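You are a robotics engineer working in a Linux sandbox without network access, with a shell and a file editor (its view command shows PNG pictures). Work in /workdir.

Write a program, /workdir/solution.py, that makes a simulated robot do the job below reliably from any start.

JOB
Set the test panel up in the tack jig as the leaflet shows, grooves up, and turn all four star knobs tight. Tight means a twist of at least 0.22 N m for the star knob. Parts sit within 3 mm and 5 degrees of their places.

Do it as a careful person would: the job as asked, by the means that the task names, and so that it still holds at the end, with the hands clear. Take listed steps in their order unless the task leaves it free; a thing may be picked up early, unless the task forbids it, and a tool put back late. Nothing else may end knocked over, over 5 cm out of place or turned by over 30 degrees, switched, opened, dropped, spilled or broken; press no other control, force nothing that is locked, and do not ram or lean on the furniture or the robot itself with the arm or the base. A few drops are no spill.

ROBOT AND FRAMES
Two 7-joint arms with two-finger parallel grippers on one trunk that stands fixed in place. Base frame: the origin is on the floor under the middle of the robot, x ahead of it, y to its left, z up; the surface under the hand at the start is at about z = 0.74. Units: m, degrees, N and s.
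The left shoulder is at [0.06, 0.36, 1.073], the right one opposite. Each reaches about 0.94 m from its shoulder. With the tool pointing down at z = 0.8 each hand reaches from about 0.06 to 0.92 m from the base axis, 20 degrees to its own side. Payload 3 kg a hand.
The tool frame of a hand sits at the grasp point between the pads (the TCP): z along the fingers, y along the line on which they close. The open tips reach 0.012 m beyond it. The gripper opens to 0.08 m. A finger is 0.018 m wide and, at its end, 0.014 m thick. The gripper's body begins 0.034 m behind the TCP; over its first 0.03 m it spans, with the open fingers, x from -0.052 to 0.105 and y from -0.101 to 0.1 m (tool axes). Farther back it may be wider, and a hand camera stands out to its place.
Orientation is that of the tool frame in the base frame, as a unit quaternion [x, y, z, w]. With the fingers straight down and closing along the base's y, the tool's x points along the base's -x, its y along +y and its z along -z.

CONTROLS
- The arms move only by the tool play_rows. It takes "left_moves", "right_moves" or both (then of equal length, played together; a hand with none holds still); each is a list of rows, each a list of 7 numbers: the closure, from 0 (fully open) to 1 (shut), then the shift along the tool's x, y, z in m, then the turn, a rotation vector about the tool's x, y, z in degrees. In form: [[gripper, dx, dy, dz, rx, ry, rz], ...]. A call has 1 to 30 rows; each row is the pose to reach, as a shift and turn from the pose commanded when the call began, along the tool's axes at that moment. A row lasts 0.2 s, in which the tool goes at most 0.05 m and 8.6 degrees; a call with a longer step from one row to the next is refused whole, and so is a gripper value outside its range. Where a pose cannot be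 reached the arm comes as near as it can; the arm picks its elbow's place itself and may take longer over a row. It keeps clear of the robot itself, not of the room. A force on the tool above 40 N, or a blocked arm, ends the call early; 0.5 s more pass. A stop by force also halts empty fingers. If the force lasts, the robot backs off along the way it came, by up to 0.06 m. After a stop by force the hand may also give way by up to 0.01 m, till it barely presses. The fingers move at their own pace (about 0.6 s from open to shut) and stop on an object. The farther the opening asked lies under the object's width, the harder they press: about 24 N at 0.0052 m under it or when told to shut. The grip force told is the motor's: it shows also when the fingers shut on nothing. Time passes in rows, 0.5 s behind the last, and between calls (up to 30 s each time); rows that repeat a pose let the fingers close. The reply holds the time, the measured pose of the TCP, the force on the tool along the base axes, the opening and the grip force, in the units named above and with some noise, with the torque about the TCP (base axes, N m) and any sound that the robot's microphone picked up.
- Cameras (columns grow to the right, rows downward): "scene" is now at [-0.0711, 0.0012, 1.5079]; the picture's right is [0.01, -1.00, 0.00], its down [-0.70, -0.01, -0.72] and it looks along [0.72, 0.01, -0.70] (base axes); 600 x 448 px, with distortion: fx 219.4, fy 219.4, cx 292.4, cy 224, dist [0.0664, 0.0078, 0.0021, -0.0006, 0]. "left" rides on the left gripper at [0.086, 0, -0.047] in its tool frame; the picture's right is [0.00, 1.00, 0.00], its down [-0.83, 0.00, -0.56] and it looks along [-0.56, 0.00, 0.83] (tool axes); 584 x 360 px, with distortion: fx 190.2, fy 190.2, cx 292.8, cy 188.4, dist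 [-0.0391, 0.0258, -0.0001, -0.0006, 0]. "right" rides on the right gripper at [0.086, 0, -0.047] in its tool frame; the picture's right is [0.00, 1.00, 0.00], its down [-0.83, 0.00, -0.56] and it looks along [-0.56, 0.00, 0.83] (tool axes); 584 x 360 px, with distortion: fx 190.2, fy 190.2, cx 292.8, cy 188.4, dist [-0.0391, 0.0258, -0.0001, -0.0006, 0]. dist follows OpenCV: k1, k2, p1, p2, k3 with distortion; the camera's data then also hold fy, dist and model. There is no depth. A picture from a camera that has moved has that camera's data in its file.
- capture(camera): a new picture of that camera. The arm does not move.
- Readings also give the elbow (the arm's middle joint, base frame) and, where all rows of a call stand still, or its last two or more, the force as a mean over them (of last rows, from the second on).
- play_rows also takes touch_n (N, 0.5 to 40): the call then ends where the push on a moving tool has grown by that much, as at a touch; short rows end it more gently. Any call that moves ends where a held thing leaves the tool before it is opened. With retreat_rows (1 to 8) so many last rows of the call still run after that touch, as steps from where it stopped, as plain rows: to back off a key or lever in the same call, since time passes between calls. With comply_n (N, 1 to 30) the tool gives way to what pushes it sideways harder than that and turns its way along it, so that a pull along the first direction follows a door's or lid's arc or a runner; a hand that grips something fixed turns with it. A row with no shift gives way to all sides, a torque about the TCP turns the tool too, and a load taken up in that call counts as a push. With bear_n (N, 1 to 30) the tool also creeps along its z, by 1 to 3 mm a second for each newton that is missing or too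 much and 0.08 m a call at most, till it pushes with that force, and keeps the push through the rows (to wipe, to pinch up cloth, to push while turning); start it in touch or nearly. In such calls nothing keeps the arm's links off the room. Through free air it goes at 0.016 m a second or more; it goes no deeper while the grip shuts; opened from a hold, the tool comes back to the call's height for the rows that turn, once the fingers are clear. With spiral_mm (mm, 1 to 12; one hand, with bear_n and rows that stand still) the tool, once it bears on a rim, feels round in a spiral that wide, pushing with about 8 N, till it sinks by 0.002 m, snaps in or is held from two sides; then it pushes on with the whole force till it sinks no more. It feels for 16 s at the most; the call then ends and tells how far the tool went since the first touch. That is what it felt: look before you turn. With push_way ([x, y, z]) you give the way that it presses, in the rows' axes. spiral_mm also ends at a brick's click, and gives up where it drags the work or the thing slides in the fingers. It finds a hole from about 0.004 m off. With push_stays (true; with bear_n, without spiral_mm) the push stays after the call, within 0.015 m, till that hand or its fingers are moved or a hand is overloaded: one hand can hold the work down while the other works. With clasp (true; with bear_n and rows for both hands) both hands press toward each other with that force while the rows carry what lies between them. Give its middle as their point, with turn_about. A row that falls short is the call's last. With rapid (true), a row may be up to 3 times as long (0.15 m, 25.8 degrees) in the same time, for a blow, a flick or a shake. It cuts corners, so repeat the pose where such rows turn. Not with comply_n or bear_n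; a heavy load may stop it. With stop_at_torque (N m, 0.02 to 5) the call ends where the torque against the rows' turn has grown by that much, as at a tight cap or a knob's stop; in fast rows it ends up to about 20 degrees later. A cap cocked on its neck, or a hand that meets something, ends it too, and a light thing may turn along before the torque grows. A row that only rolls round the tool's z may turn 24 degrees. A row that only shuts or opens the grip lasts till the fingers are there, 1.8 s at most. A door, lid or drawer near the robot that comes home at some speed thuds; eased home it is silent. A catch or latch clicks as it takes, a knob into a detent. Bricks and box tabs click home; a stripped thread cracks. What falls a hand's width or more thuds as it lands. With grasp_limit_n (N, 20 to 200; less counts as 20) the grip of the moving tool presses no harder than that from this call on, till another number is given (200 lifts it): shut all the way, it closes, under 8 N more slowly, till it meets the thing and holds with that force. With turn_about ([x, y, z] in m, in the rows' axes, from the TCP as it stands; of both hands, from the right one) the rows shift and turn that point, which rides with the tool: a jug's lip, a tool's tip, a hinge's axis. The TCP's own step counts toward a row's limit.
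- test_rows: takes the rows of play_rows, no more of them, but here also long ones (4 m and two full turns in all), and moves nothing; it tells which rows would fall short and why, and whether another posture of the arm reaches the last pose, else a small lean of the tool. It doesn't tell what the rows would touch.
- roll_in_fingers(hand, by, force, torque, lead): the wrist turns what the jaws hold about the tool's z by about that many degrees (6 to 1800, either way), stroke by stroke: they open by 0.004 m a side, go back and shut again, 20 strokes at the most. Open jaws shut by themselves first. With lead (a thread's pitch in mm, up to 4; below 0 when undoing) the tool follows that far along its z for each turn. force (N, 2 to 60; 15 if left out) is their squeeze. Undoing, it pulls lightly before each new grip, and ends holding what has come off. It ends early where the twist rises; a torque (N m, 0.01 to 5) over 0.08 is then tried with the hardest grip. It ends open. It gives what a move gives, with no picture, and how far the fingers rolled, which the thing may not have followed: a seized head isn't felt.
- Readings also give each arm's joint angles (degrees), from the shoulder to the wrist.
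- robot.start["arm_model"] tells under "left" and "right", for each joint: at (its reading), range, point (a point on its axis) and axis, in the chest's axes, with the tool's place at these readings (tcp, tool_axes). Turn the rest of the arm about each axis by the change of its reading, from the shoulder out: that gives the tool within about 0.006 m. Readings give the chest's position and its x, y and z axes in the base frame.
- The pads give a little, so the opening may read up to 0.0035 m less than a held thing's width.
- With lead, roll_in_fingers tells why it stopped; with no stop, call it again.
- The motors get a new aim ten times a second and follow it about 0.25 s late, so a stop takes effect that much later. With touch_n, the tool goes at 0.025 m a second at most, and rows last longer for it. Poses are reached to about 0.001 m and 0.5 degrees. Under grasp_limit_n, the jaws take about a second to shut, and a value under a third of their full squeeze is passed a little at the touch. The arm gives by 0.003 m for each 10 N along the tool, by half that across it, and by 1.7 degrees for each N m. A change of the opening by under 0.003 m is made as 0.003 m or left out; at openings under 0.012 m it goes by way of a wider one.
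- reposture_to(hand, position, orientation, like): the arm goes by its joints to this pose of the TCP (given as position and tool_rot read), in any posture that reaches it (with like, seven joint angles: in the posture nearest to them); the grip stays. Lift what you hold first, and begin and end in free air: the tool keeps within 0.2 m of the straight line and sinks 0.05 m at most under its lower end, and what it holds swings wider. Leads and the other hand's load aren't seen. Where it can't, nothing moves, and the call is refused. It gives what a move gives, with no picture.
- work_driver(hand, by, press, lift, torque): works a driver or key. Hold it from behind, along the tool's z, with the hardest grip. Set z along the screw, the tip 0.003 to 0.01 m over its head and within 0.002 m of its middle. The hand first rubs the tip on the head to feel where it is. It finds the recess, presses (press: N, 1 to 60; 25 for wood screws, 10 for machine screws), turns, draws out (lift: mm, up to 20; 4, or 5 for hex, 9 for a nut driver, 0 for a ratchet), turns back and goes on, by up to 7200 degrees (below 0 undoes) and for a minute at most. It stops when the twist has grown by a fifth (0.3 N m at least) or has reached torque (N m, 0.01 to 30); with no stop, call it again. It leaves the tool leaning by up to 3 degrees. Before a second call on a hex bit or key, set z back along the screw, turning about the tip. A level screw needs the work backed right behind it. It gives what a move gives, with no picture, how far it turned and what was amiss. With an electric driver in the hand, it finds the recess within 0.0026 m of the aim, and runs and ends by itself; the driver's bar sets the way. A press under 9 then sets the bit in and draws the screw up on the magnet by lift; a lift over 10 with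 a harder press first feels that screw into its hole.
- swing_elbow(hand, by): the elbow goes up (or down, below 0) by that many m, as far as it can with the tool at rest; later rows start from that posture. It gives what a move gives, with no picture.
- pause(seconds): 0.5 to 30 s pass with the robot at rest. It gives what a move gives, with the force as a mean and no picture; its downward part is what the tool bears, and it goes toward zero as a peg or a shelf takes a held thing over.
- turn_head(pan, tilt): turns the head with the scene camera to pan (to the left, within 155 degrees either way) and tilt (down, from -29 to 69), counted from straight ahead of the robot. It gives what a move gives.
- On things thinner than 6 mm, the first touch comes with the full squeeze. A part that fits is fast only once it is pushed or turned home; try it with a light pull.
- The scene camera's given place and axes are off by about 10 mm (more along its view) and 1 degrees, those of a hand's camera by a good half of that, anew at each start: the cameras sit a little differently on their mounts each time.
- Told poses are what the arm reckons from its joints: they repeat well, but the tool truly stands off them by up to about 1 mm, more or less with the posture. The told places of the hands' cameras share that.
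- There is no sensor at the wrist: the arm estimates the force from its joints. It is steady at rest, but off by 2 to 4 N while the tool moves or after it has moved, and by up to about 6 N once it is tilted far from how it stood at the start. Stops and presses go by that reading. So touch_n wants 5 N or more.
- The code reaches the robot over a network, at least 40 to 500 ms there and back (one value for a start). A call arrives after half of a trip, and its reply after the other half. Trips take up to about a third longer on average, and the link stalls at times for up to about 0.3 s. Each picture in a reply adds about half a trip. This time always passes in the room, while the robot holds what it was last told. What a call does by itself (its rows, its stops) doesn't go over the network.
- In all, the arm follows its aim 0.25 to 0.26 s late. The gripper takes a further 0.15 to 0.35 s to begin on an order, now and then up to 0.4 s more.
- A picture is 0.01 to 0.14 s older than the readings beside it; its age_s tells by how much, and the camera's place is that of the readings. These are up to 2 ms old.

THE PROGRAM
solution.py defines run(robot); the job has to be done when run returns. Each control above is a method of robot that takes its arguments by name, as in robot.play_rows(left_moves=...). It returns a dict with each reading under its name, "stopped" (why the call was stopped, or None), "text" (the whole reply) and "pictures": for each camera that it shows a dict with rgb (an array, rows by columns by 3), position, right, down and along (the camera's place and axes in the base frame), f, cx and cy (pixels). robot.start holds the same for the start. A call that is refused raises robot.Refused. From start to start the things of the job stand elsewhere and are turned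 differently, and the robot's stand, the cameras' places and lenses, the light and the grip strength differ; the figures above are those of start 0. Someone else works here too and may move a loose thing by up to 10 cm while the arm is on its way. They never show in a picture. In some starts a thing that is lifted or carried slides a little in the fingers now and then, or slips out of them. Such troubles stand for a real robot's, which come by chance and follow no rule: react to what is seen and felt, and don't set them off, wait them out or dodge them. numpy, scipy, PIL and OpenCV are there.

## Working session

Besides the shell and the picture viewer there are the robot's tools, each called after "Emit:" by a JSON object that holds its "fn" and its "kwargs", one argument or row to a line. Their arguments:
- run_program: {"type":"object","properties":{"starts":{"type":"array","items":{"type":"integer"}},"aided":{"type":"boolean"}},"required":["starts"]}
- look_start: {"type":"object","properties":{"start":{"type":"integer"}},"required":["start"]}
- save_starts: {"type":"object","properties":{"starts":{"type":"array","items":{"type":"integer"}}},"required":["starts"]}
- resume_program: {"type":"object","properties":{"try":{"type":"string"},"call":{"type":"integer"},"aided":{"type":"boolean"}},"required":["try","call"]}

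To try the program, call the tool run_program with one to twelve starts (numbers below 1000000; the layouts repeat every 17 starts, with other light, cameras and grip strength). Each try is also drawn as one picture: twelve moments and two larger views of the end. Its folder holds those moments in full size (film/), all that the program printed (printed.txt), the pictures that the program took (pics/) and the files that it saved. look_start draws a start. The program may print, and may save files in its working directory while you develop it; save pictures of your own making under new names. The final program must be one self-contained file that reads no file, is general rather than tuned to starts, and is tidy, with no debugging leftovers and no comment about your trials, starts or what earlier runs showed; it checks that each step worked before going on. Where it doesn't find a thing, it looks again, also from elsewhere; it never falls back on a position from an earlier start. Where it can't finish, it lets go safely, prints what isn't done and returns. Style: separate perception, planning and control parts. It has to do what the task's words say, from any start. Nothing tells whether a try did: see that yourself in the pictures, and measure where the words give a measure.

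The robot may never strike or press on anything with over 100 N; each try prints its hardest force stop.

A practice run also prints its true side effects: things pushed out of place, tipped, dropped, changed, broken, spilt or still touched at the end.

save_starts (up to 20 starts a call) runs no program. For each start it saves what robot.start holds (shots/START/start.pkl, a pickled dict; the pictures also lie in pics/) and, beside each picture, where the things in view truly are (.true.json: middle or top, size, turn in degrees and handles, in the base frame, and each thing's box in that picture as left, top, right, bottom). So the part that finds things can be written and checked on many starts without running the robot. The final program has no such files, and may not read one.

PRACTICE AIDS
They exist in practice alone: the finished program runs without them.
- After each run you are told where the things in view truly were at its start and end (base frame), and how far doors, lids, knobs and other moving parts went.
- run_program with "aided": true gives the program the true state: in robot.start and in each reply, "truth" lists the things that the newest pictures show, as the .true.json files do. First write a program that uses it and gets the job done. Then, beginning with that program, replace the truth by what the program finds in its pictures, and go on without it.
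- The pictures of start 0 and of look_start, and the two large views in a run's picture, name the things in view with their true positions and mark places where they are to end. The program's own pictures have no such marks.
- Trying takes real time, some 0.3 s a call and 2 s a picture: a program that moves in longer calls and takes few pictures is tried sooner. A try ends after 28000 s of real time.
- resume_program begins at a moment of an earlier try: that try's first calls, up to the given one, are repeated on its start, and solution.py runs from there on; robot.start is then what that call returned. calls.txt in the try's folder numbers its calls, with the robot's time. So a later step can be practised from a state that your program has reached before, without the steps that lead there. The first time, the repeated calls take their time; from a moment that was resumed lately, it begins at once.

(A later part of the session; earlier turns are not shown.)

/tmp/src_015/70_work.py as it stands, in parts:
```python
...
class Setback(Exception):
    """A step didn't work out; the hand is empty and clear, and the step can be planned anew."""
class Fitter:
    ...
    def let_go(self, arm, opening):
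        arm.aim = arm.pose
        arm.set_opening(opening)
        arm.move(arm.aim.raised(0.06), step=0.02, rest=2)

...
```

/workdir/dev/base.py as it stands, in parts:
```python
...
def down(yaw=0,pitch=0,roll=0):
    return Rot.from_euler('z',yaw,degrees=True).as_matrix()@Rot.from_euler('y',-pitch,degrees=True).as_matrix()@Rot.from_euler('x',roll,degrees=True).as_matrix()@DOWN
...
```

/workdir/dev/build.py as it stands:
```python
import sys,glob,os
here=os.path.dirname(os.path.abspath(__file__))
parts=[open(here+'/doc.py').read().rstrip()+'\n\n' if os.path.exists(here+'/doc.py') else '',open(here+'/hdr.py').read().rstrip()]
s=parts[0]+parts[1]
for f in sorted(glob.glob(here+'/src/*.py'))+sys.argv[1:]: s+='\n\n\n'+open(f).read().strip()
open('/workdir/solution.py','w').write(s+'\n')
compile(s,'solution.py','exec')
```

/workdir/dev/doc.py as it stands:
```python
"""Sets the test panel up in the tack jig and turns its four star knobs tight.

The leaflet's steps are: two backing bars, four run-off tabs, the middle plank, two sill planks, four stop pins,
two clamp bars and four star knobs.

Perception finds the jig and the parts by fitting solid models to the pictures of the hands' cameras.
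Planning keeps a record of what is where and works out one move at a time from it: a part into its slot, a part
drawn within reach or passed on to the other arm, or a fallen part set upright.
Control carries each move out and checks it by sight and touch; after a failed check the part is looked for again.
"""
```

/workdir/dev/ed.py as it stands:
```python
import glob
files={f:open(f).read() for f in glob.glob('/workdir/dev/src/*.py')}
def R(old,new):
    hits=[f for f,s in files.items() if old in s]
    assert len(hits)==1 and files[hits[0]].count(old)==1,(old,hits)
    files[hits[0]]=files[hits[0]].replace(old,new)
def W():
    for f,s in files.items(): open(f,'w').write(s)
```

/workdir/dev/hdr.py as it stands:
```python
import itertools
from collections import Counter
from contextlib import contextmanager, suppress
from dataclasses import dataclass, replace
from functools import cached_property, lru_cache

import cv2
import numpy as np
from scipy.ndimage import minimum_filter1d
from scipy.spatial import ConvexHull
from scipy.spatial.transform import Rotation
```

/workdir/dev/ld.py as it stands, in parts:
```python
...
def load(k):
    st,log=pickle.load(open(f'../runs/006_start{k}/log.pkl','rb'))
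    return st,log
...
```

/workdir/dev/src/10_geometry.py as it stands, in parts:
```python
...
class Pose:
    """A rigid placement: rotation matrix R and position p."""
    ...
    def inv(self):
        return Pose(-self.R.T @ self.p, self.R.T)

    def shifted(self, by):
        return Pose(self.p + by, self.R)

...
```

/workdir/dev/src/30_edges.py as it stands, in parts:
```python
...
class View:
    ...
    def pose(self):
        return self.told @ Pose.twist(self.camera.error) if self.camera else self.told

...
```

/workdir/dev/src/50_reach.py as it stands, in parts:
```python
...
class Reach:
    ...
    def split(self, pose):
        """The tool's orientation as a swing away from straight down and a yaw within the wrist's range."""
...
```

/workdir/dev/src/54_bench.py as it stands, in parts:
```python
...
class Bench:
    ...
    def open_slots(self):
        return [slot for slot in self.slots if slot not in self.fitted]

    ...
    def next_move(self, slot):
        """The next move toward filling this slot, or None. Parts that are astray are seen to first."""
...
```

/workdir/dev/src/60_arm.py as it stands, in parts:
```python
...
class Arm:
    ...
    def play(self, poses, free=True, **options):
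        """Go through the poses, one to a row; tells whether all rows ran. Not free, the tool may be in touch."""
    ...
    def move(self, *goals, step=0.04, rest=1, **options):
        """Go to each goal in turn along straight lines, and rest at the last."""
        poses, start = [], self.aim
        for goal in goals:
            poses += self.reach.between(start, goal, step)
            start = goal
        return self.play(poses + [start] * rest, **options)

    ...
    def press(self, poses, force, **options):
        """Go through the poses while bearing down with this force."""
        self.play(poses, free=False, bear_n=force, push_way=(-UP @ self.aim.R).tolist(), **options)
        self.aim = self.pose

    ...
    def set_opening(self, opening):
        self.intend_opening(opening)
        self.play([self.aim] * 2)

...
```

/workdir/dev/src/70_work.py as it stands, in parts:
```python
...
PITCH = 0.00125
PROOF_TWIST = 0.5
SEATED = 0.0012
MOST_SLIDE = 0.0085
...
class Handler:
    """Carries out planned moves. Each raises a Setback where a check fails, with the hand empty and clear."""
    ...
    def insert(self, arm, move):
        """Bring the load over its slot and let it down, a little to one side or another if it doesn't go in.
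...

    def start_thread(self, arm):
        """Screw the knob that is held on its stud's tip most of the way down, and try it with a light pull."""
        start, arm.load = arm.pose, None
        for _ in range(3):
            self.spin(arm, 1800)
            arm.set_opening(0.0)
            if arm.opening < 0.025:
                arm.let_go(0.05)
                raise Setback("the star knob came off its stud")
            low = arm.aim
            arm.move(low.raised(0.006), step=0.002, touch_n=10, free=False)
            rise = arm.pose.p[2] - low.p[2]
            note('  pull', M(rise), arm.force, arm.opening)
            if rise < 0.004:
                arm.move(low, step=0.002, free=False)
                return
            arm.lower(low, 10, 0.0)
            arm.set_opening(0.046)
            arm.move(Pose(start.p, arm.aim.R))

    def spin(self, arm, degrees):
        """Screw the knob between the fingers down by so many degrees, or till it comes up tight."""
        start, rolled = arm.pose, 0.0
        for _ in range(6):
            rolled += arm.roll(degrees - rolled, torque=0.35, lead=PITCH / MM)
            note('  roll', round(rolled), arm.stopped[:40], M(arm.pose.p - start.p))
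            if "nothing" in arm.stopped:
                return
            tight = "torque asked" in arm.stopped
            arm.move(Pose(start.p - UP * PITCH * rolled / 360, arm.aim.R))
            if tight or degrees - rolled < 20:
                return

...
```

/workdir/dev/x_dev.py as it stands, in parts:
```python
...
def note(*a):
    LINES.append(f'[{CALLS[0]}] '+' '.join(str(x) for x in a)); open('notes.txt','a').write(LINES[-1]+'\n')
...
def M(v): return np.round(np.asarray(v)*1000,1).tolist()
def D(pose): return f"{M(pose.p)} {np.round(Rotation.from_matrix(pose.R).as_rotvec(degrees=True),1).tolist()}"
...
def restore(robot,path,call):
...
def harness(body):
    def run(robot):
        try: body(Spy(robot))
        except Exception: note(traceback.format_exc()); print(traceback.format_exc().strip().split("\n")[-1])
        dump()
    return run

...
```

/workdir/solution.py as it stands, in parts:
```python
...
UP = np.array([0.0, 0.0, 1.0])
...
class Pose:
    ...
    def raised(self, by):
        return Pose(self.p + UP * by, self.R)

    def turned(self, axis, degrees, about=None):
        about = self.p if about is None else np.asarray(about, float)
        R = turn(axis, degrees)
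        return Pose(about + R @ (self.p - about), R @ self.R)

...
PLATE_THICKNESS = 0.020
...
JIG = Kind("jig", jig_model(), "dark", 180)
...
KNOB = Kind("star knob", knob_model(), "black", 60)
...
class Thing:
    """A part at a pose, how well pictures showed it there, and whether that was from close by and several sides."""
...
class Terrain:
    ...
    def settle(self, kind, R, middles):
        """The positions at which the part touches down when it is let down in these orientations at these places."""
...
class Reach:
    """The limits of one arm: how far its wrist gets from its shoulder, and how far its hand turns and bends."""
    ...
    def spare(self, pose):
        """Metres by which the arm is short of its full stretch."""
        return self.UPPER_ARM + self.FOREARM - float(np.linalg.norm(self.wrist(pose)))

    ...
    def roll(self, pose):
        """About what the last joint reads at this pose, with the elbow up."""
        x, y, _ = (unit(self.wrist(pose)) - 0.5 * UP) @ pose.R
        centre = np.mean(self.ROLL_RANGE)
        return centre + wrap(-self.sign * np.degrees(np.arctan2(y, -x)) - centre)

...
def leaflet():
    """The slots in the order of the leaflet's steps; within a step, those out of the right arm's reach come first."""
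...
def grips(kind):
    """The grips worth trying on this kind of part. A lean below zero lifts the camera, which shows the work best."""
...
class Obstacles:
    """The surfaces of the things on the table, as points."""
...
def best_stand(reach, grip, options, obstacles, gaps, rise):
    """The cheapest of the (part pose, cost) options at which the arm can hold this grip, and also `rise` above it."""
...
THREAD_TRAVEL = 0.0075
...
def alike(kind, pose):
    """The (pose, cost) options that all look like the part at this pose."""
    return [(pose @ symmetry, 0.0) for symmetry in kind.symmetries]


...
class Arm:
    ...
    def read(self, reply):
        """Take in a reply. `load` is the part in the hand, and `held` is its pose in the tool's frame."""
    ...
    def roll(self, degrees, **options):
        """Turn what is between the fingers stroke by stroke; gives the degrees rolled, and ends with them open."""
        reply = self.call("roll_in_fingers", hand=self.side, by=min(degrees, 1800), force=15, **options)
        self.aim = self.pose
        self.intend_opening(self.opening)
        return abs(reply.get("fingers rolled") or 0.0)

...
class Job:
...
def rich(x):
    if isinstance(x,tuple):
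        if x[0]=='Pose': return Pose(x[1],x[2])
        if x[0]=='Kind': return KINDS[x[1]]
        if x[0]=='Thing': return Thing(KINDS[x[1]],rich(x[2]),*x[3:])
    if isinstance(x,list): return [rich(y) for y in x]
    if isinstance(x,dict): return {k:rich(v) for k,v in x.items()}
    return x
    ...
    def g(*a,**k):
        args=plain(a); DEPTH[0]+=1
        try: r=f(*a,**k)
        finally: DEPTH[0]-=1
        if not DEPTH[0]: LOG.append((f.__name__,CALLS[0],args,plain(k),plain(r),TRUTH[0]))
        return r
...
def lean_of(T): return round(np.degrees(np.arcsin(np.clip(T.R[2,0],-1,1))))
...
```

```bash
cd /workdir/dev; cat > t_tmp.py <<'EOF'
import sys,pickle,glob,re
exec(open('/workdir/solution.py').read())
import collections
out=collections.defaultdict(list)
from scipy.spatial.transform import Rotation
for d in sorted(glob.glob('/workdir/runs/0[34][18-9]_start*')):
    try: S=pickle.load(open(d+'/snaps.pkl','rb'))
    except Exception: continue
    notes=open(d+'/notes.txt').read()
    for m in re.finditer(r'\[(\d+)\] FIT the (\w+ \w+) star knob (\w+) .* lean (-?\d+)',notes):
        call,where,side,lean=int(m[1]),m[2],m[3],int(m[4])
        s=S[call]; reach=Reach(s['start'],side); jig=rich(s['jig'])
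        slot=[x for x in leaflet() if x.kind is KNOB and x.where.strip()==where][0]
        grip=min(grips(KNOB),key=lambda g:abs(lean_of(g.tool)-lean))
        things=[Thing(JIG,jig)]+[rich(t) for i,t in s['fitted']]
        st=best_stand(reach,grip,alike(KNOB,(jig@slot.place).raised(THREAD_TRAVEL)),Obstacles(things,jig.p[2]-PLATE_THICKNESS),(0.0025,),0.06)
        if not st: continue
        out[where,side,lean].append([1000*reach.spare(st.tool.turned(UP,a,st.part.p)) for a in (45,30,0,-30,-45)]+[reach.roll(st.tool.turned(UP,a,st.part.p)) for a in (0,-45)])
for k,v in sorted(out.items()): v=np.array(v); print(k,len(v),v.min(0).round(0),v.max(0)[-2:].round())
EOF
time python t_tmp.py
```

```text
('far left', 'left', -8) 13 [ 49.  48.  41.  28.  21. -50. -96.] [-49. -96.]
('far left', 'left', 0) 24 [ 21.  21.  21.  21.  21. -45. -90.] [-44. -89.]
('far left', 'left', 8) 2 [   6.   14.   29.   42.   46.  -98. -146.] [ -98. -146.]
('far right', 'right', -8) 40 [15. 17. 15.  6. -0. 25. 73.] [25. 74.]
('near left', 'left', -8) 7 [168. 167. 161. 148. 141. -47. -94.] [-47. -93.]
('near left', 'left', 0) 4 [139. 139. 139. 139. 139. -42. -87.] [-42. -87.]
('near left', 'right', -8) 30 [  4.  11.  19.  21.  19. -24.  26.] [-23.  27.]
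('near right', 'right', 0) 35 [101. 101. 101. 101. 101. -34.  11.] [-33.  12.]
real	0m1.143s
user	0m1.171s
sys	0m0.060s
```

```bash
cd /workdir/dev; cat > /tmp/e2.py <<'EOF'
import sys; sys.path.insert(0,'/workdir/dev')
from ed import *
s=files['/workdir/dev/src/70_work.py']
a=s.index("    def start_thread(self, arm):"); b=s.index("    def spin(self, arm, degrees):")
R(s[a:b], '''    def start_thread(self, arm):
        """Turn the knob to and fro on its stud's tip, try it with a light pull, and screw it most of the way down."""
        start, hub = arm.pose, arm.load.pose.p
        angles = (0, 0, *range(0, STARTING_TURN, 6), *range(STARTING_TURN, -STARTING_TURN - 1, -6), -STARTING_TURN)
        arm.press([start.turned(UP, angle, hub) for angle in angles], 7)
        low = arm.aim
        note('  turned', D(start.turned(UP, -STARTING_TURN, hub).inv() @ low), arm.force, arm.stopped[:30])
        arm.move(low.raised(0.01), step=0.002, touch_n=15, free=False)
        note('  pull', M(arm.pose.p[2] - low.p[2]), arm.force, arm.opening)
        if arm.pose.p[2] - low.p[2] > 0.003:
            raise Setback("the star knob's thread didn't take")
        arm.load = None
        arm.set_opening(0.046)
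        arm.move(Pose(low.p, start.turned(start.R[:, 2], STARTING_TURN).R), rest=2)
        note('  open', M(arm.pose.p - low.p), arm.force)
        self.spin(arm, 1800)

''')
R("PROOF_TWIST = 0.5\n","STARTING_TURN = 24\nPROOF_TWIST = 0.5\n")
W()
EOF
python /tmp/e2.py; cat > x_exp2.py <<'EOF'

def body(robot):
    name,call,side=open('/workdir/dev/exp.txt').read().split()
    J=restore(robot,f'/workdir/runs/{name}/snaps.pkl',int(call))
    B=J.scout.bench; H=Handler(J.crew,J.scout); slot=B.open_slots()[0]; move=B.next_move(slot)
    arm=J.crew.arms[side]; arm.closure=1.0; arm.load=move.thing; arm.held=move.grip.tool.inv(); arm.load.pose=arm.pose@arm.held
    H.start_thread(arm)
    arm.let_go(move.leave.opening)
    c=arm.robot.capture(camera=arm.side)
    print([(t['centre'],t['yaw'],t['tilt']) for t in c.get('truth',[]) if t['name']=='star knob'])
    print('\n'.join(LINES))
run=harness(body)
EOF
echo 041_start110 359 left > exp.txt; python build.py x_dev.py x_exp2.py
```

```text
(no output)
```

Emit:
{"fn": "resume_program", "kwargs": {
  "try": "041_start110",
  "call": 371,
  "aided": true
}}

```text
start 110: the program ran to its end; ended at 1009 s after 11 calls; force stops 0; side effects: none; picture: runs/047_start110/film.png
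truly, at the start (base frame, m): stop pin middle [0.76, -0.2, 0.77], turned -94.0 degrees; stop pin middle [0.756, -0.252, 0.77], turned -94.0 degrees; stop pin middle [0.753, -0.304, 0.77], turned -94.0 degrees; stop pin middle [0.75, -0.356, 0.77], turned -94.0 degrees; backing bar middle [0.56, 0.3, 0.747], turned -92.0 degrees; sill plank middle [0.925, 0.267, 0.759], turned -90.0 degrees; clamp bar middle [0.817, -0.24, 0.746], turned -90.0 degrees; backing bar middle [0.617, 0.292, 0.747], turned -86.0 degrees; sill plank middle [0.687, 0.365, 0.759], turned 84.0 degrees; clamp bar middle [0.915, -0.234, 0.746], turned -81.0 degrees; middle plank middle [0.815, 0.376, 0.751], turned -99.0 degrees; run-off tab middle [0.59, -0.038, 0.758], turned -92.0 degrees; run-off tab middle [0.585, -0.24, 0.758], turned -58.0 degrees; run-off tab middle [0.61, -0.294, 0.758], turned -91.0 degrees; run-off tab middle [0.616, -0.41, 0.758], turned -80.0 degrees; star knob middle [0.64, -0.153, 0.753], turned 15.0 degrees
truly, at the end (base frame, m): stop pin middle [0.839, 0.1, 0.768], turned -112.0 degrees; stop pin middle [0.671, 0.0, 0.768], turned 107.0 degrees; stop pin middle [0.671, 0.1, 0.768], turned 35.0 degrees; stop pin middle [0.839, 0.0, 0.768], turned 36.0 degrees; sill plank middle [0.803, 0.05, 0.794], turned -90.0 degrees; clamp bar middle [0.816, 0.05, 0.819], turned -90.0 degrees; sill plank middle [0.708, 0.049, 0.794], turned 90.0 degrees; clamp bar middle [0.694, 0.05, 0.819], turned -90.0 degrees; middle plank middle [0.756, 0.049, 0.786], turned -90.0 degrees; run-off tab middle [0.777, 0.145, 0.778], turned 90.0 degrees; run-off tab middle [0.733, 0.145, 0.778], turned 90.0 degrees; run-off tab middle [0.733, -0.046, 0.778], turned -90.0 degrees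; run-off tab middle [0.777, -0.046, 0.778], turned 90.0 degrees; star knob middle [0.816, 0.15, 0.839], turned 94.0 degrees; star knob middle [0.651, -0.228, 0.753], turned 18.0 degrees; star knob middle [0.678, -0.306, 0.753], turned -10.0 degrees
[([0.816, 0.15, 0.839], 94.0, 0), ([0.651, -0.228, 0.753], 18.0, 0), ([0.678, -0.306, 0.753], -10.0, 0)]
[360]   turned [-0.2, -0.4, 0.2] [-0.2, 0.1, -0.4] [-5.6  0.   7. ] 
[361]   pull 0.0 [ -0.6  -1.4 -13.2] 0.0342
[363]   open [-0.2, 0.2, 4.3] [-1.7 -1.5 -1.8]
[364]   roll 1030  [-0.2, 0.6, -3.4]
[366]   roll 1800  [0.1, -0.1, -5.9]
```

```bash
cd /workdir/dev; echo 041_start109 365 left > exp.txt
```

```text
(no output)
```

Emit:
{"fn": "resume_program", "kwargs": {
  "try": "041_start109",
  "call": 375,
  "aided": true
}}

```text
start 109: the program ran to its end; ended at 1237 s after 8 calls; force stops 0; side effects: none; picture: runs/048_start109/film.png
truly, at the start (base frame, m): stop pin middle [0.743, -0.161, 0.77], turned -85.0 degrees; stop pin middle [0.748, -0.213, 0.77], turned -85.0 degrees; stop pin middle [0.753, -0.265, 0.77], turned -85.0 degrees; stop pin middle [0.758, -0.317, 0.77], turned -85.0 degrees; backing bar middle [0.586, 0.31, 0.747], turned -96.0 degrees; sill plank middle [0.921, 0.27, 0.759], turned -86.0 degrees; clamp bar middle [0.829, -0.267, 0.746], turned -91.0 degrees; backing bar middle [0.642, 0.316, 0.747], turned -95.0 degrees; sill plank middle [0.711, 0.339, 0.759], turned 86.0 degrees; clamp bar middle [0.89, -0.145, 0.746], turned -95.0 degrees; middle plank middle [0.806, 0.362, 0.751], turned -99.0 degrees; run-off tab middle [0.576, -0.145, 0.758], turned -114.0 degrees; run-off tab middle [0.624, -0.218, 0.758], turned -95.0 degrees; run-off tab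 middle [0.577, -0.278, 0.758], turned -55.0 degrees; run-off tab middle [0.583, -0.375, 0.758], turned -87.0 degrees; star knob middle [0.594, -0.047, 0.753], turned -28.0 degrees
truly, at the end (base frame, m): stop pin middle [0.839, 0.0, 0.768], turned 30.0 degrees; stop pin middle [0.671, 0.1, 0.768], turned 38.0 degrees; stop pin middle [0.671, 0.0, 0.768], turned 42.0 degrees; sill plank middle [0.802, 0.049, 0.794], turned -90.0 degrees; clamp bar middle [0.817, 0.051, 0.819], turned 90.0 degrees; sill plank middle [0.708, 0.05, 0.794], turned 90.0 degrees; clamp bar middle [0.694, 0.051, 0.819], turned 90.0 degrees; middle plank middle [0.755, 0.05, 0.786], turned -90.0 degrees; run-off tab middle [0.777, 0.146, 0.778], turned 90.0 degrees; run-off tab middle [0.733, 0.146, 0.778], turned 90.0 degrees; run-off tab middle [0.777, -0.046, 0.778], turned 90.0 degrees; run-off tab middle [0.733, -0.045, 0.778], turned -90.0 degrees; star knob middle [0.816, 0.15, 0.839], turned -62.0 degrees; star knob middle [0.693, 0.15, 0.843], turned 76.0 degrees; star knob middle [0.642, -0.277, 0.753], turned -1.0 degrees; star knob middle [0.729, -0.381, 0.753], turned 30.0 degrees
[([0.816, 0.15, 0.839], -62.0, 0)]
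[366]   turned [-2.2, 0.3, 0.5] [0.1, -0.1, -0.2] [-7.3 -0.8  6.4] 
[367]   pull 0.0 [  0.5  -3.2 -10.7] 0.0377
[369]   open [0.5, 2.6, 4.5] [-0.3 -0.3 -1.5]
[370]   roll 616 the grip shut on nothing [-16.0, 3.4, 7.8]
```

```bash
cd /workdir/runs; cut -c1-330 048_start109/trace.txt; echo; cut -c1-330 047_start110/trace.txt; ls 048_start109 048_start109/pics | head -30
```

```text
[366] t=1164.4 play_rows left n=16 {'bear_n': 7, 'push_way': [0.1385976018954407, 0.00010001270161311138, 0.9903487742943353]} p=[693.9, 148.3, 858.1] F=[-7.3, -0.8, 6.4] T=[-0.44, 0.04, -0.01] open=0.0379 grip=43.1 j=[1, 36, 18, 102, -5, 40, -66] stop=None []
[367] t=1167.1 play_rows left n=9 {'touch_n': 15} p=[693.8, 148.3, 858.1] F=[0.5, -3.2, -10.7] T=[-0.45, -0.12, -0.05] open=0.0377 grip=42.9 j=[1, 36, 18, 102, -5, 40, -66] stop=None []
[368] t=1169.1 play_rows left n=2 {} p=[693.9, 148.3, 858.1] F=[-0.4, 1.3, -1.8] T=[-0.19, -0.14, 0.0] open=0.0456 grip=0.0 j=[1, 36, 18, 102, -5, 40, -66] stop=None []
[369] t=1170.7 play_rows left n=3 {} p=[694.4, 150.9, 862.6] F=[-0.3, -0.3, -1.5] T=[0.11, -0.03, 0.0] open=0.0456 grip=0.1 j=[2, 35, 17, 105, -7, 36, -64] stop=None []
[370] t=1231.8 roll_in_fingers left n=0 {'hand': 'left', 'by': 1800.0, 'force': 15, 'torque': 0.35, 'lead': 1.25} p=[678.4, 154.3, 870.4] F=[-0.7, 0.2, -1.4] T=[-0.08, -0.1, -0.12] open=0.0 grip=21.7 j=[-5, 33, 24, 109, -14, 35, -77] stop=the grip shut on nothing []
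[371] t=1233.6 play_rows left n=2 {} p=[678.4, 154.3, 870.4] F=[-0.7, 0.1, -1.4] T=[-0.08, -0.12, -0.13] open=0.0389 grip=0.0 j=[-5, 33, 24, 109, -14, 35, -77] stop=None []
[372] t=1236.0 play_rows left n=7 {} p=[678.5, 154.7, 930.4] F=[-0.1, 1.6, -2.2] T=[-0.15, -0.11, -0.11] open=0.0389 grip=0.1 j=[-7, 27, 26, 109, -10, 41, -78] stop=None []

[360] t=867.7 play_rows left n=16 {'bear_n': 7, 'push_way': [0.003737125512630045, 0.002455425430449276, 0.9999900023394528]} p=[816.5, 149.6, 856.7] F=[-5.6, 0.0, 7.0] T=[0.25, -0.11, -0.1] open=0.0342 grip=26.4 j=[8, 61, 14, 55, -13, 65, -63] stop=None []
[361] t=870.1 play_rows left n=9 {'touch_n': 15} p=[816.5, 149.6, 856.7] F=[-0.6, -1.4, -13.2] T=[0.21, -0.28, -0.11] open=0.0342 grip=26.2 j=[8, 61, 14, 56, -13, 65, -63] stop=None []
[362] t=872.3 play_rows left n=2 {} p=[816.6, 149.6, 856.9] F=[-1.5, -1.6, -2.2] T=[0.39, -0.17, -0.06] open=0.0461 grip=0.1 j=[8, 61, 14, 55, -13, 65, -63] stop=None []
[363] t=873.5 play_rows left n=3 {} p=[816.3, 149.8, 861.0] F=[-1.7, -1.5, -1.8] T=[0.39, -0.11, -0.18] open=0.0461 grip=0.1 j=[8, 61, 14, 55, -13, 65, -64] stop=None []
[364] t=939.9 roll_in_fingers left n=0 {'hand': 'left', 'by': 1800.0, 'force': 15, 'torque': 0.35, 'lead': 1.25} p=[816.1, 150.4, 857.6] F=[-0.3, -1.4, -0.6] T=[0.3, -0.07, -0.02] open=0.0522 grip=0.1 j=[1, 64, 28, 55, -28, 67, -189] stop=None []
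[365] t=940.9 play_rows left n=2 {} p=[816.1, 149.3, 857.5] F=[0.1, -1.4, -0.7] T=[0.26, 0.07, -0.07] open=0.0522 grip=0.1 j=[1, 64, 28, 55, -28, 67, -189] stop=None []
[366] t=1004.9 roll_in_fingers left n=0 {'hand': 'left', 'by': 770.0, 'force': 15, 'torque': 0.35, 'lead': 1.25} p=[816.4, 149.7, 855.1] F=[-1.0, -1.0, -0.9] T=[0.27, -0.13, 0.04] open=0.0522 grip=0.1 j=[10, 61, 10, 56, -10, 64, -66] stop=None []
[367] t=1005.8 play_rows left n=2 {} p=[816.4, 149.7, 855.1] F=[-0.9, -1.1, -1.0] T=[0.28, -0.13, 0.04] open=0.0522 grip=0.2 j=[10, 61, 10, 56, -10, 64, -66] stop=None []
[368] t=1007.0 play_rows left n=2 {} p=[815.9, 149.6, 855.1] F=[-0.6, -1.1, 0.1] T=[0.32, -0.14, 0.04] open=0.039 grip=0.1 j=[10, 60, 10, 56, -10, 64, -66] stop=None []
[369] t=1009.1 play_rows left n=8 {} p=[815.4, 149.2, 914.5] F=[-1.0, -0.3, -1.0] T=[0.2, -0.26, -0.32] open=0.039 grip=0.0 j=[10, 56, 10, 55, -10, 69, -66] stop=None []
048_start109:
calls.txt
film
film.png
log.pkl
notes.txt
pics
printed.txt
solution.py
trace.txt

048_start109/pics:
438_left.json
438_left.png
```

```bash
cd /workdir/dev; cat > x_exp2.py <<'EOF'

def show(tag,arm):
    c=arm.robot.capture(camera=arm.side)
    print(tag,M(arm.pose.p),round(arm.pose.yaw,1),arm.force,arm.torque,arm.opening,arm.stopped[:30])
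def body(robot):
    name,call,side=open('/workdir/dev/exp.txt').read().split()
    J=restore(robot,f'/workdir/runs/{name}/snaps.pkl',int(call))
    B=J.scout.bench; H=Handler(J.crew,J.scout); slot=B.open_slots()[0]; move=B.next_move(slot)
    arm=J.crew.arms[side]; arm.closure=1.0; arm.load=move.thing; arm.held=move.grip.tool.inv(); arm.load.pose=arm.pose@arm.held
    start, hub = arm.pose, arm.load.pose.p
    print('hub',M(hub),'stud',M(J.scout.jig_for[side](slot.place.p)), D(arm.held), arm.load.pose.tilt)
    show('start',arm)
    last=0
    for a in (0,12,24,12,0,-12,-24):
        way=[start.turned(UP,x,hub) for x in (last,(a+last)/2,a,a)]
        d=arm.aim.p-way[0].p
        arm.press([w.shifted(d) for w in way],7); last=a
        show(a,arm); print('    off',M(arm.pose.p-way[-1].p))
run=harness(body)
EOF
python build.py x_dev.py x_exp2.py
```

```text
(no output)
```

Emit:
{"fn": "resume_program", "kwargs": {
  "try": "041_start109",
  "call": 375,
  "aided": true
}}

```text
start 109: the program ran to its end; ended at 1179 s after 15 calls; force stops 0; side effects: tj knob1 is still touched; picture: runs/049_start109/film.png
truly, at the start (base frame, m): stop pin middle [0.743, -0.161, 0.77], turned -85.0 degrees; stop pin middle [0.748, -0.213, 0.77], turned -85.0 degrees; stop pin middle [0.753, -0.265, 0.77], turned -85.0 degrees; stop pin middle [0.758, -0.317, 0.77], turned -85.0 degrees; backing bar middle [0.586, 0.31, 0.747], turned -96.0 degrees; sill plank middle [0.921, 0.27, 0.759], turned -86.0 degrees; clamp bar middle [0.829, -0.267, 0.746], turned -91.0 degrees; backing bar middle [0.642, 0.316, 0.747], turned -95.0 degrees; sill plank middle [0.711, 0.339, 0.759], turned 86.0 degrees; clamp bar middle [0.89, -0.145, 0.746], turned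 -95.0 degrees; middle plank middle [0.806, 0.362, 0.751], turned -99.0 degrees; run-off tab middle [0.576, -0.145, 0.758], turned -114.0 degrees; run-off tab middle [0.624, -0.218, 0.758], turned -95.0 degrees; run-off tab middle [0.577, -0.278, 0.758], turned -55.0 degrees; run-off tab middle [0.583, -0.375, 0.758], turned -87.0 degrees; star knob middle [0.594, -0.047, 0.753], turned -28.0 degrees
truly, at the end (base frame, m): stop pin middle [0.839, 0.0, 0.768], turned 30.0 degrees; stop pin middle [0.671, 0.1, 0.768], turned 38.0 degrees; stop pin middle [0.671, 0.0, 0.768], turned 42.0 degrees; sill plank middle [0.802, 0.049, 0.794], turned -90.0 degrees; clamp bar middle [0.817, 0.051, 0.819], turned 90.0 degrees; sill plank middle [0.708, 0.05, 0.794], turned 90.0 degrees; clamp bar middle [0.694, 0.051, 0.819], turned 90.0 degrees; middle plank middle [0.755, 0.05, 0.786], turned -90.0 degrees; run-off tab middle [0.777, 0.146, 0.778], turned 90.0 degrees; run-off tab middle [0.733, 0.146, 0.778], turned 90.0 degrees; run-off tab middle [0.777, -0.046, 0.778], turned 90.0 degrees; run-off tab middle [0.733, -0.045, 0.778], turned -90.0 degrees; star knob middle [0.816, 0.15, 0.839], turned -62.0 degrees; star knob middle [0.694, 0.15, 0.845], turned -24.0 degrees; star knob middle [0.642, -0.277, 0.753], turned -1.0 degrees; star knob middle [0.729, -0.381, 0.753], turned 30.0 degrees
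hub [693.5, 149.9, 832.2] stud [694.5, 149.7, 824.2] [3.1, 0.0, 26.0] [-0.0, -172.0, -0.0] 0.03378581613979504
start [693.2, 150.4, 858.3] -60.5 [-0.1 -0.4 -4.3] [-0.09  0.01 -0.12] 0.0338 stopped in row 6 (left hand): 
0 [694.6, 150.5, 860.8] -61.9 [-6.7  0.7  7.4] [-0.19 -0.06 -0.04] 0.0338 
    off [1.4, 0.1, 2.5]
12 [693.8, 150.2, 858.4] -46.6 [-6.7  1.6  5.8] [-0.23 -0.03 -0.1 ] 0.0338 
    off [0.7, -0.1, 0.1]
24 [693.7, 150.0, 858.4] -33.2 [-8.  -0.4  5.2] [-0.06 -0.06 -0.13] 0.0338 
    off [0.7, -0.3, 0.1]
12 [693.8, 150.3, 858.4] -47.3 [-4.9  2.2  7.8] [-0.1   0.08 -0.02] 0.0338 
    off [0.7, -0.0, 0.1]
0 [693.5, 150.4, 858.3] -61.4 [-6.6  1.4  5.2] [ 0.03  0.19 -0.01] 0.0338 
    off [0.3, 0.0, 0.0]
-12 [693.6, 150.4, 858.2] -73.4 [-8.3  2.1  7.7] [ 0.05 -0.04 -0.1 ] 0.0338 
    off [0.3, -0.0, -0.1]
-24 [693.8, 150.4, 858.2] -85.3 [-6.9  1.4  6.6] [ 0.05  0.09 -0.06] 0.0338 
    off [0.4, -0.1, -0.1]
```

```bash
cd /workdir/dev; cat > /tmp/e2.py <<'EOF'
import sys; sys.path.insert(0,'/workdir/dev')
from ed import *
s=files['/workdir/dev/src/70_work.py']
a=s.index("    def start_thread(self, arm):"); b=s.index("    def spin(self, arm, degrees):")
R(s[a:b], '''    def start_thread(self, arm):
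        """Turn the knob to and fro on its stud's tip, try it with a light pull, and screw it most of the way down."""
        start, hub = arm.pose, arm.load.pose.p
        angles = (0, 0, 0, *range(0, STARTING_TURN, 4), *range(STARTING_TURN, -STARTING_TURN - 1, -4), -STARTING_TURN)
        arm.press([start.raised(-0.002).turned(UP, angle, hub) for angle in angles], 7)
        low = arm.aim
        note('  turned', D(start.turned(UP, -STARTING_TURN, hub).inv() @ low), arm.force, arm.opening, arm.stopped[:30])
        arm.move(low.raised(0.009), step=0.002, touch_n=15, free=False)
        note('  pull', M(arm.pose.p[2] - low.p[2]), arm.force, arm.opening, arm.stopped[:30])
        if arm.pose.p[2] - low.p[2] > 0.003:
            raise Setback("the star knob's thread didn't take")
        arm.load = None
        arm.set_opening(0.046)
        for _ in range(2):
            arm.aim = arm.pose
            arm.move(Pose(low.p, start.turned(start.R[:, 2], STARTING_TURN).R), rest=2)
            note('  open', M(arm.pose.p - low.p), arm.force)
        self.spin(arm, 1800)

''')
W()
EOF
python /tmp/e2.py; cat > x_exp2.py <<'EOF'

def body(robot):
    name,call,side=open('/workdir/dev/exp.txt').read().split()
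    J=restore(robot,f'/workdir/runs/{name}/snaps.pkl',int(call))
    B=J.scout.bench; H=Handler(J.crew,J.scout); slot=B.open_slots()[0]; move=B.next_move(slot)
    arm=J.crew.arms[side]; arm.closure=1.0; arm.load=move.thing; arm.held=move.grip.tool.inv(); arm.load.pose=arm.pose@arm.held
    H.start_thread(arm)
    arm.let_go(move.leave.opening)
    print('\n'.join(LINES))
run=harness(body)
EOF
python build.py x_dev.py x_exp2.py
```

```text
(no output)
```

Emit:
{"fn": "resume_program", "kwargs": {
  "try": "041_start109",
  "call": 375
}}

```text
start 109: the program ran to its end; ended at 1320 s after 11 calls; force stops 0; side effects: none; picture: runs/050_start109/film.png
truly, at the start (base frame, m): stop pin middle [0.743, -0.161, 0.77], turned -85.0 degrees; stop pin middle [0.748, -0.213, 0.77], turned -85.0 degrees; stop pin middle [0.753, -0.265, 0.77], turned -85.0 degrees; stop pin middle [0.758, -0.317, 0.77], turned -85.0 degrees; backing bar middle [0.586, 0.31, 0.747], turned -96.0 degrees; sill plank middle [0.921, 0.27, 0.759], turned -86.0 degrees; clamp bar middle [0.829, -0.267, 0.746], turned -91.0 degrees; backing bar middle [0.642, 0.316, 0.747], turned -95.0 degrees; sill plank middle [0.711, 0.339, 0.759], turned 86.0 degrees; clamp bar middle [0.89, -0.145, 0.746], turned -95.0 degrees; middle plank middle [0.806, 0.362, 0.751], turned -99.0 degrees; run-off tab middle [0.576, -0.145, 0.758], turned -114.0 degrees; run-off tab middle [0.624, -0.218, 0.758], turned -95.0 degrees; run-off tab middle [0.577, -0.278, 0.758], turned -55.0 degrees; run-off tab middle [0.583, -0.375, 0.758], turned -87.0 degrees; star knob middle [0.594, -0.047, 0.753], turned -28.0 degrees
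truly, at the end (base frame, m): stop pin middle [0.839, 0.0, 0.768], turned 30.0 degrees; stop pin middle [0.671, 0.1, 0.768], turned 38.0 degrees; stop pin middle [0.671, 0.0, 0.768], turned 42.0 degrees; sill plank middle [0.802, 0.049, 0.794], turned -90.0 degrees; clamp bar middle [0.817, 0.051, 0.819], turned 90.0 degrees; sill plank middle [0.708, 0.05, 0.794], turned 90.0 degrees; clamp bar middle [0.694, 0.051, 0.819], turned 90.0 degrees; middle plank middle [0.755, 0.05, 0.786], turned -90.0 degrees; run-off tab middle [0.777, 0.146, 0.778], turned 90.0 degrees; run-off tab middle [0.733, 0.146, 0.778], turned 90.0 degrees; run-off tab middle [0.777, -0.046, 0.778], turned 90.0 degrees; run-off tab middle [0.733, -0.045, 0.778], turned -90.0 degrees; star knob middle [0.816, 0.15, 0.839], turned -62.0 degrees; star knob middle [0.693, 0.15, 0.839], turned -25.0 degrees; star knob middle [0.642, -0.277, 0.753], turned -1.0 degrees; star knob middle [0.729, -0.381, 0.753], turned 30.0 degrees
[366]   turned [-5.6, -0.1, 1.1] [0.0, -0.4, 0.1] [-3.  -8.7  8.8] 0.0374 
[367]   pull 0.1 [  2.5 -10.8  -7.8] 0.0374 
[369]   open [0.6, 6.7, 3.5] [-0.2  0.6 -1.8]
[370]   open [-0.1, 0.0, -0.1] [ 1.3  1.7 -0.8]
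[371]   roll 1050  [-0.7, 7.5, 1.6]
[373]   roll 1800  [-0.6, 6.3, -4.3]
```

```bash
cd /workdir/dev; cat > x_exp2.py <<'EOF'

def show(tag,arm):
    c=arm.robot.capture(camera=arm.side)
    print(tag,M(arm.pose.p),round(arm.pose.yaw,1),arm.force,arm.torque,arm.opening,arm.stopped[:30])
def body(robot):
    name,call,side=open('/workdir/dev/exp.txt').read().split()
    J=restore(robot,f'/workdir/runs/{name}/snaps.pkl',int(call))
    B=J.scout.bench; H=Handler(J.crew,J.scout); slot=B.open_slots()[0]; move=B.next_move(slot)
    arm=J.crew.arms[side]; arm.closure=1.0; arm.load=move.thing; arm.held=move.grip.tool.inv(); arm.load.pose=arm.pose@arm.held
    start, hub = arm.pose, arm.load.pose.p
    show('start',arm)
    for angles in ((0,0,0,0,4,8,12,16,20,24,24),(24,20,16,12,8,4,0,0),(0,-4,-8,-12,-16,-20,-24,-24)):
        way=[start.raised(-0.002*(angles[1]==0)).turned(UP,x,hub) for x in angles]
        arm.play(way,free=False,bear_n=7,push_way=(-UP@arm.aim.R).tolist()); arm.aim=start.turned(UP,angles[-1],hub)
        show(angles[-1],arm); print('    off',M(arm.pose.p-arm.aim.p))
run=harness(body)
EOF
python build.py x_dev.py x_exp2.py
```

```text
(no output)
```

Emit:
{"fn": "resume_program", "kwargs": {
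  "try": "041_start109",
  "call": 375
}}

```text
start 109: the program ran to its end; ended at 1172 s after 7 calls; force stops 0; side effects: tj knob1 is still touched; picture: runs/051_start109/film.png
truly, at the start (base frame, m): stop pin middle [0.743, -0.161, 0.77], turned -85.0 degrees; stop pin middle [0.748, -0.213, 0.77], turned -85.0 degrees; stop pin middle [0.753, -0.265, 0.77], turned -85.0 degrees; stop pin middle [0.758, -0.317, 0.77], turned -85.0 degrees; backing bar middle [0.586, 0.31, 0.747], turned -96.0 degrees; sill plank middle [0.921, 0.27, 0.759], turned -86.0 degrees; clamp bar middle [0.829, -0.267, 0.746], turned -91.0 degrees; backing bar middle [0.642, 0.316, 0.747], turned -95.0 degrees; sill plank middle [0.711, 0.339, 0.759], turned 86.0 degrees; clamp bar middle [0.89, -0.145, 0.746], turned -95.0 degrees; middle plank middle [0.806, 0.362, 0.751], turned -99.0 degrees; run-off tab middle [0.576, -0.145, 0.758], turned -114.0 degrees; run-off tab middle [0.624, -0.218, 0.758], turned -95.0 degrees; run-off tab middle [0.577, -0.278, 0.758], turned -55.0 degrees; run-off tab middle [0.583, -0.375, 0.758], turned -87.0 degrees; star knob middle [0.594, -0.047, 0.753], turned -28.0 degrees
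truly, at the end (base frame, m): stop pin middle [0.839, 0.0, 0.768], turned 30.0 degrees; stop pin middle [0.671, 0.1, 0.768], turned 38.0 degrees; stop pin middle [0.671, 0.0, 0.768], turned 42.0 degrees; sill plank middle [0.802, 0.049, 0.794], turned -90.0 degrees; clamp bar middle [0.817, 0.051, 0.819], turned 90.0 degrees; sill plank middle [0.708, 0.05, 0.794], turned 90.0 degrees; clamp bar middle [0.694, 0.051, 0.819], turned 90.0 degrees; middle plank middle [0.755, 0.05, 0.786], turned -90.0 degrees; run-off tab middle [0.777, 0.146, 0.778], turned 90.0 degrees; run-off tab middle [0.733, 0.146, 0.778], turned 90.0 degrees; run-off tab middle [0.777, -0.046, 0.778], turned 90.0 degrees; run-off tab middle [0.733, -0.045, 0.778], turned -90.0 degrees; star knob middle [0.816, 0.15, 0.839], turned -62.0 degrees; star knob middle [0.694, 0.15, 0.845], turned -24.0 degrees; star knob middle [0.642, -0.277, 0.753], turned -1.0 degrees; star knob middle [0.729, -0.381, 0.753], turned 30.0 degrees
start [693.2, 150.4, 858.3] -60.5 [-0.1 -0.4 -4.3] [-0.09  0.01 -0.12] 0.0338 stopped in row 6 (left hand): 
24 [693.5, 150.1, 858.3] -35.9 [-8.   0.8  4.8] [-0.08  0.01  0.01] 0.0338 
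    off [0.5, -0.2, 0.0]
0 [693.3, 150.4, 858.2] -58.9 [-8.2  1.8  6.8] [-0.02 -0.02 -0.12] 0.0338 
    off [0.1, 0.0, -0.1]
-24 [693.5, 150.4, 858.1] -83.1 [-5.9  0.   5.6] [-0.01  0.22 -0.03] 0.0338 
    off [0.1, -0.1, -0.2]
```

```bash
cd /workdir/runs/051*; ls pics; python -c "
import cv2,glob,numpy as np
ims=[cv2.resize(cv2.imread(f)[110:290,190:400],None,fx=2.4,fy=2.4,interpolation=cv2.INTER_CUBIC) for f in sorted(glob.glob('pics/*.png'))]
cv2.imwrite('/workdir/v/m.png',np.vstack([np.hstack(ims[:2]),np.hstack(ims[2:4])]))"
```

```text
431_left.json
431_left.png
433_left.json
433_left.png
435_left.json
435_left.png
437_left.json
437_left.png
```

View /workdir/v/m.png

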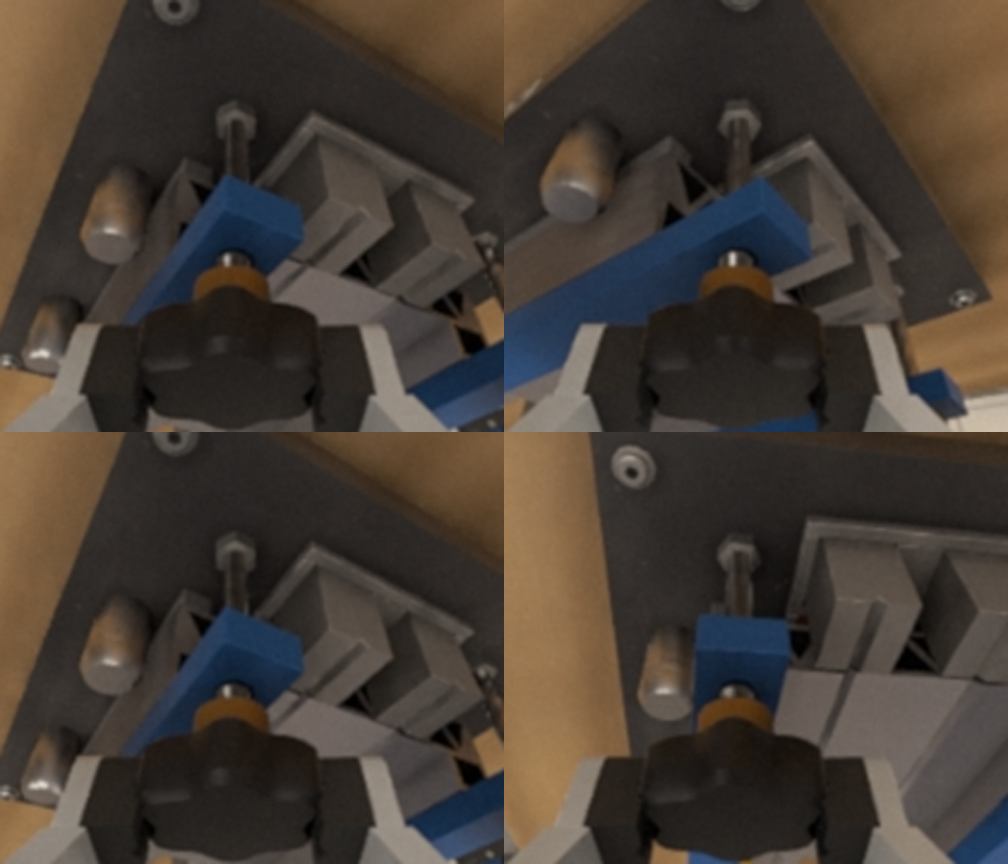

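```bash
cd /workdir/dev; cat > /tmp/e2.py <<'EOF'
import sys; sys.path.insert(0,'/workdir/dev')
from ed import *
s=files['/workdir/dev/src/70_work.py']
a=s.index("    def start_thread(self, arm):"); b=s.index("    def spin(self, arm, degrees):")
R(s[a:b], '''    def start_thread(self, arm):
        """Turn the knob on its stud's tip under a light push, try it with a pull, and screw it most of the way down."""
        start, hub = arm.pose, arm.load.pose.p
        turns = [start.turned(start.R[:, 2], angle, hub) for angle in range(0, 49, 4)]
        arm.press([pose.raised(-0.002) for pose in turns[:1] * 3 + turns + turns[-1:]], 7)
        low = arm.aim
        note('  turned', D(turns[-1].inv() @ low), arm.force, arm.opening, arm.stopped[:30])
        arm.move(low.raised(0.009), step=0.002, touch_n=15, free=False)
        note('  pull', M(arm.pose.p[2] - low.p[2]), arm.force, arm.opening, arm.stopped[:30])
        if arm.pose.p[2] - low.p[2] > 0.003:
            raise Setback("the star knob's thread didn't take")
        arm.load = None
        arm.set_opening(0.046)
        for _ in range(2):
            arm.aim = arm.pose
            arm.move(turns[-1], rest=2)
            note('  open', M(arm.pose.p - turns[-1].p), arm.force)
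        self.spin(arm, 1800)

''')
R("STARTING_TURN = 24\n","")
W()
EOF
python /tmp/e2.py; cat > x_exp2.py <<'EOF'

def body(robot):
    name,call,side=open('/workdir/dev/exp.txt').read().split()
    J=restore(robot,f'/workdir/runs/{name}/snaps.pkl',int(call))
    B=J.scout.bench; H=Handler(J.crew,J.scout); slot=B.open_slots()[0]; move=B.next_move(slot)
    arm=J.crew.arms[side]; arm.closure=1.0; arm.load=move.thing; arm.held=move.grip.tool.inv(); arm.load.pose=arm.pose@arm.held
    H.start_thread(arm)
    arm.let_go(move.leave.opening)
    print('\n'.join(LINES))
run=harness(body)
EOF
python build.py x_dev.py x_exp2.py
```

```text
(no output)
```

Emit:
{"fn": "resume_program", "kwargs": {
  "try": "041_start109",
  "call": 375
}}

```text
start 109: the program ran to its end; ended at 1315 s after 11 calls; force stops 0; side effects: none; picture: runs/052_start109/film.png
truly, at the start (base frame, m): stop pin middle [0.743, -0.161, 0.77], turned -85.0 degrees; stop pin middle [0.748, -0.213, 0.77], turned -85.0 degrees; stop pin middle [0.753, -0.265, 0.77], turned -85.0 degrees; stop pin middle [0.758, -0.317, 0.77], turned -85.0 degrees; backing bar middle [0.586, 0.31, 0.747], turned -96.0 degrees; sill plank middle [0.921, 0.27, 0.759], turned -86.0 degrees; clamp bar middle [0.829, -0.267, 0.746], turned -91.0 degrees; backing bar middle [0.642, 0.316, 0.747], turned -95.0 degrees; sill plank middle [0.711, 0.339, 0.759], turned 86.0 degrees; clamp bar middle [0.89, -0.145, 0.746], turned -95.0 degrees; middle plank middle [0.806, 0.362, 0.751], turned -99.0 degrees; run-off tab middle [0.576, -0.145, 0.758], turned -114.0 degrees; run-off tab middle [0.624, -0.218, 0.758], turned -95.0 degrees; run-off tab middle [0.577, -0.278, 0.758], turned -55.0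 degrees; run-off tab middle [0.583, -0.375, 0.758], turned -87.0 degrees; star knob middle [0.594, -0.047, 0.753], turned -28.0 degrees
truly, at the end (base frame, m): stop pin middle [0.839, 0.0, 0.768], turned 30.0 degrees; stop pin middle [0.671, 0.1, 0.768], turned 38.0 degrees; stop pin middle [0.671, 0.0, 0.768], turned 42.0 degrees; sill plank middle [0.802, 0.049, 0.794], turned -90.0 degrees; clamp bar middle [0.817, 0.051, 0.819], turned 90.0 degrees; sill plank middle [0.708, 0.05, 0.794], turned 90.0 degrees; clamp bar middle [0.694, 0.051, 0.819], turned 90.0 degrees; middle plank middle [0.755, 0.05, 0.786], turned -90.0 degrees; run-off tab middle [0.777, 0.146, 0.778], turned 90.0 degrees; run-off tab middle [0.733, 0.146, 0.778], turned 90.0 degrees; run-off tab middle [0.777, -0.046, 0.778], turned 90.0 degrees; run-off tab middle [0.733, -0.045, 0.778], turned -90.0 degrees; star knob middle [0.816, 0.15, 0.839], turned -62.0 degrees; star knob middle [0.693, 0.15, 0.839], turned -49.0 degrees; star knob middle [0.642, -0.277, 0.753], turned -1.0 degrees; star knob middle [0.729, -0.381, 0.753], turned 30.0 degrees
[366]   turned [1.2, 2.4, 1.0] [1.4, -0.2, -0.6] [2.4 0.6 6.9] 0.0343 
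[367]   pull 0.1 [ 7.6 -1.4 -9.4] 0.0343 
[369]   open [-2.1, 0.2, 3.5] [-0.2  0.1 -1.3]
[370]   open [0.2, 0.2, -0.7] [-0.4  0.6 -1.8]
[371]   roll 1030  [2.0, 1.1, 2.9]
[373]   roll 1800  [2.7, -1.1, -3.9]
```

```bash
cd /workdir/dev; cat > /tmp/e2.py <<'EOF'
import sys; sys.path.insert(0,'/workdir/dev')
from ed import *
R("""        for _ in range(2):
            arm.aim = arm.pose
            arm.move(turns[-1], rest=2)
            note('  open', M(arm.pose.p - turns[-1].p), arm.force)
""","""        arm.settle(turns[-1])
        note('  open', M(arm.pose.p - turns[-1].p), arm.force)
""")
R("""    def intend_opening(self, opening):""", '''    def settle(self, pose):
        """Go to a pose nearby after a push or pull; the second go takes out what the arm had given way."""
        for _ in range(2):
            self.aim = self.pose
            self.move(pose, rest=2)

    def intend_opening(self, opening):''')
W()
EOF
python /tmp/e2.py; python final.py && cp /workdir/solution.py old/final_cand1.py; python build.py x_dev.py
```

```text
undefined []
unused in plate_edges {'facing_lower'}
unused in top_edges {'facing_lower'}
unused attrs set()
2844 lines; longest 120 over 130: 0
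```

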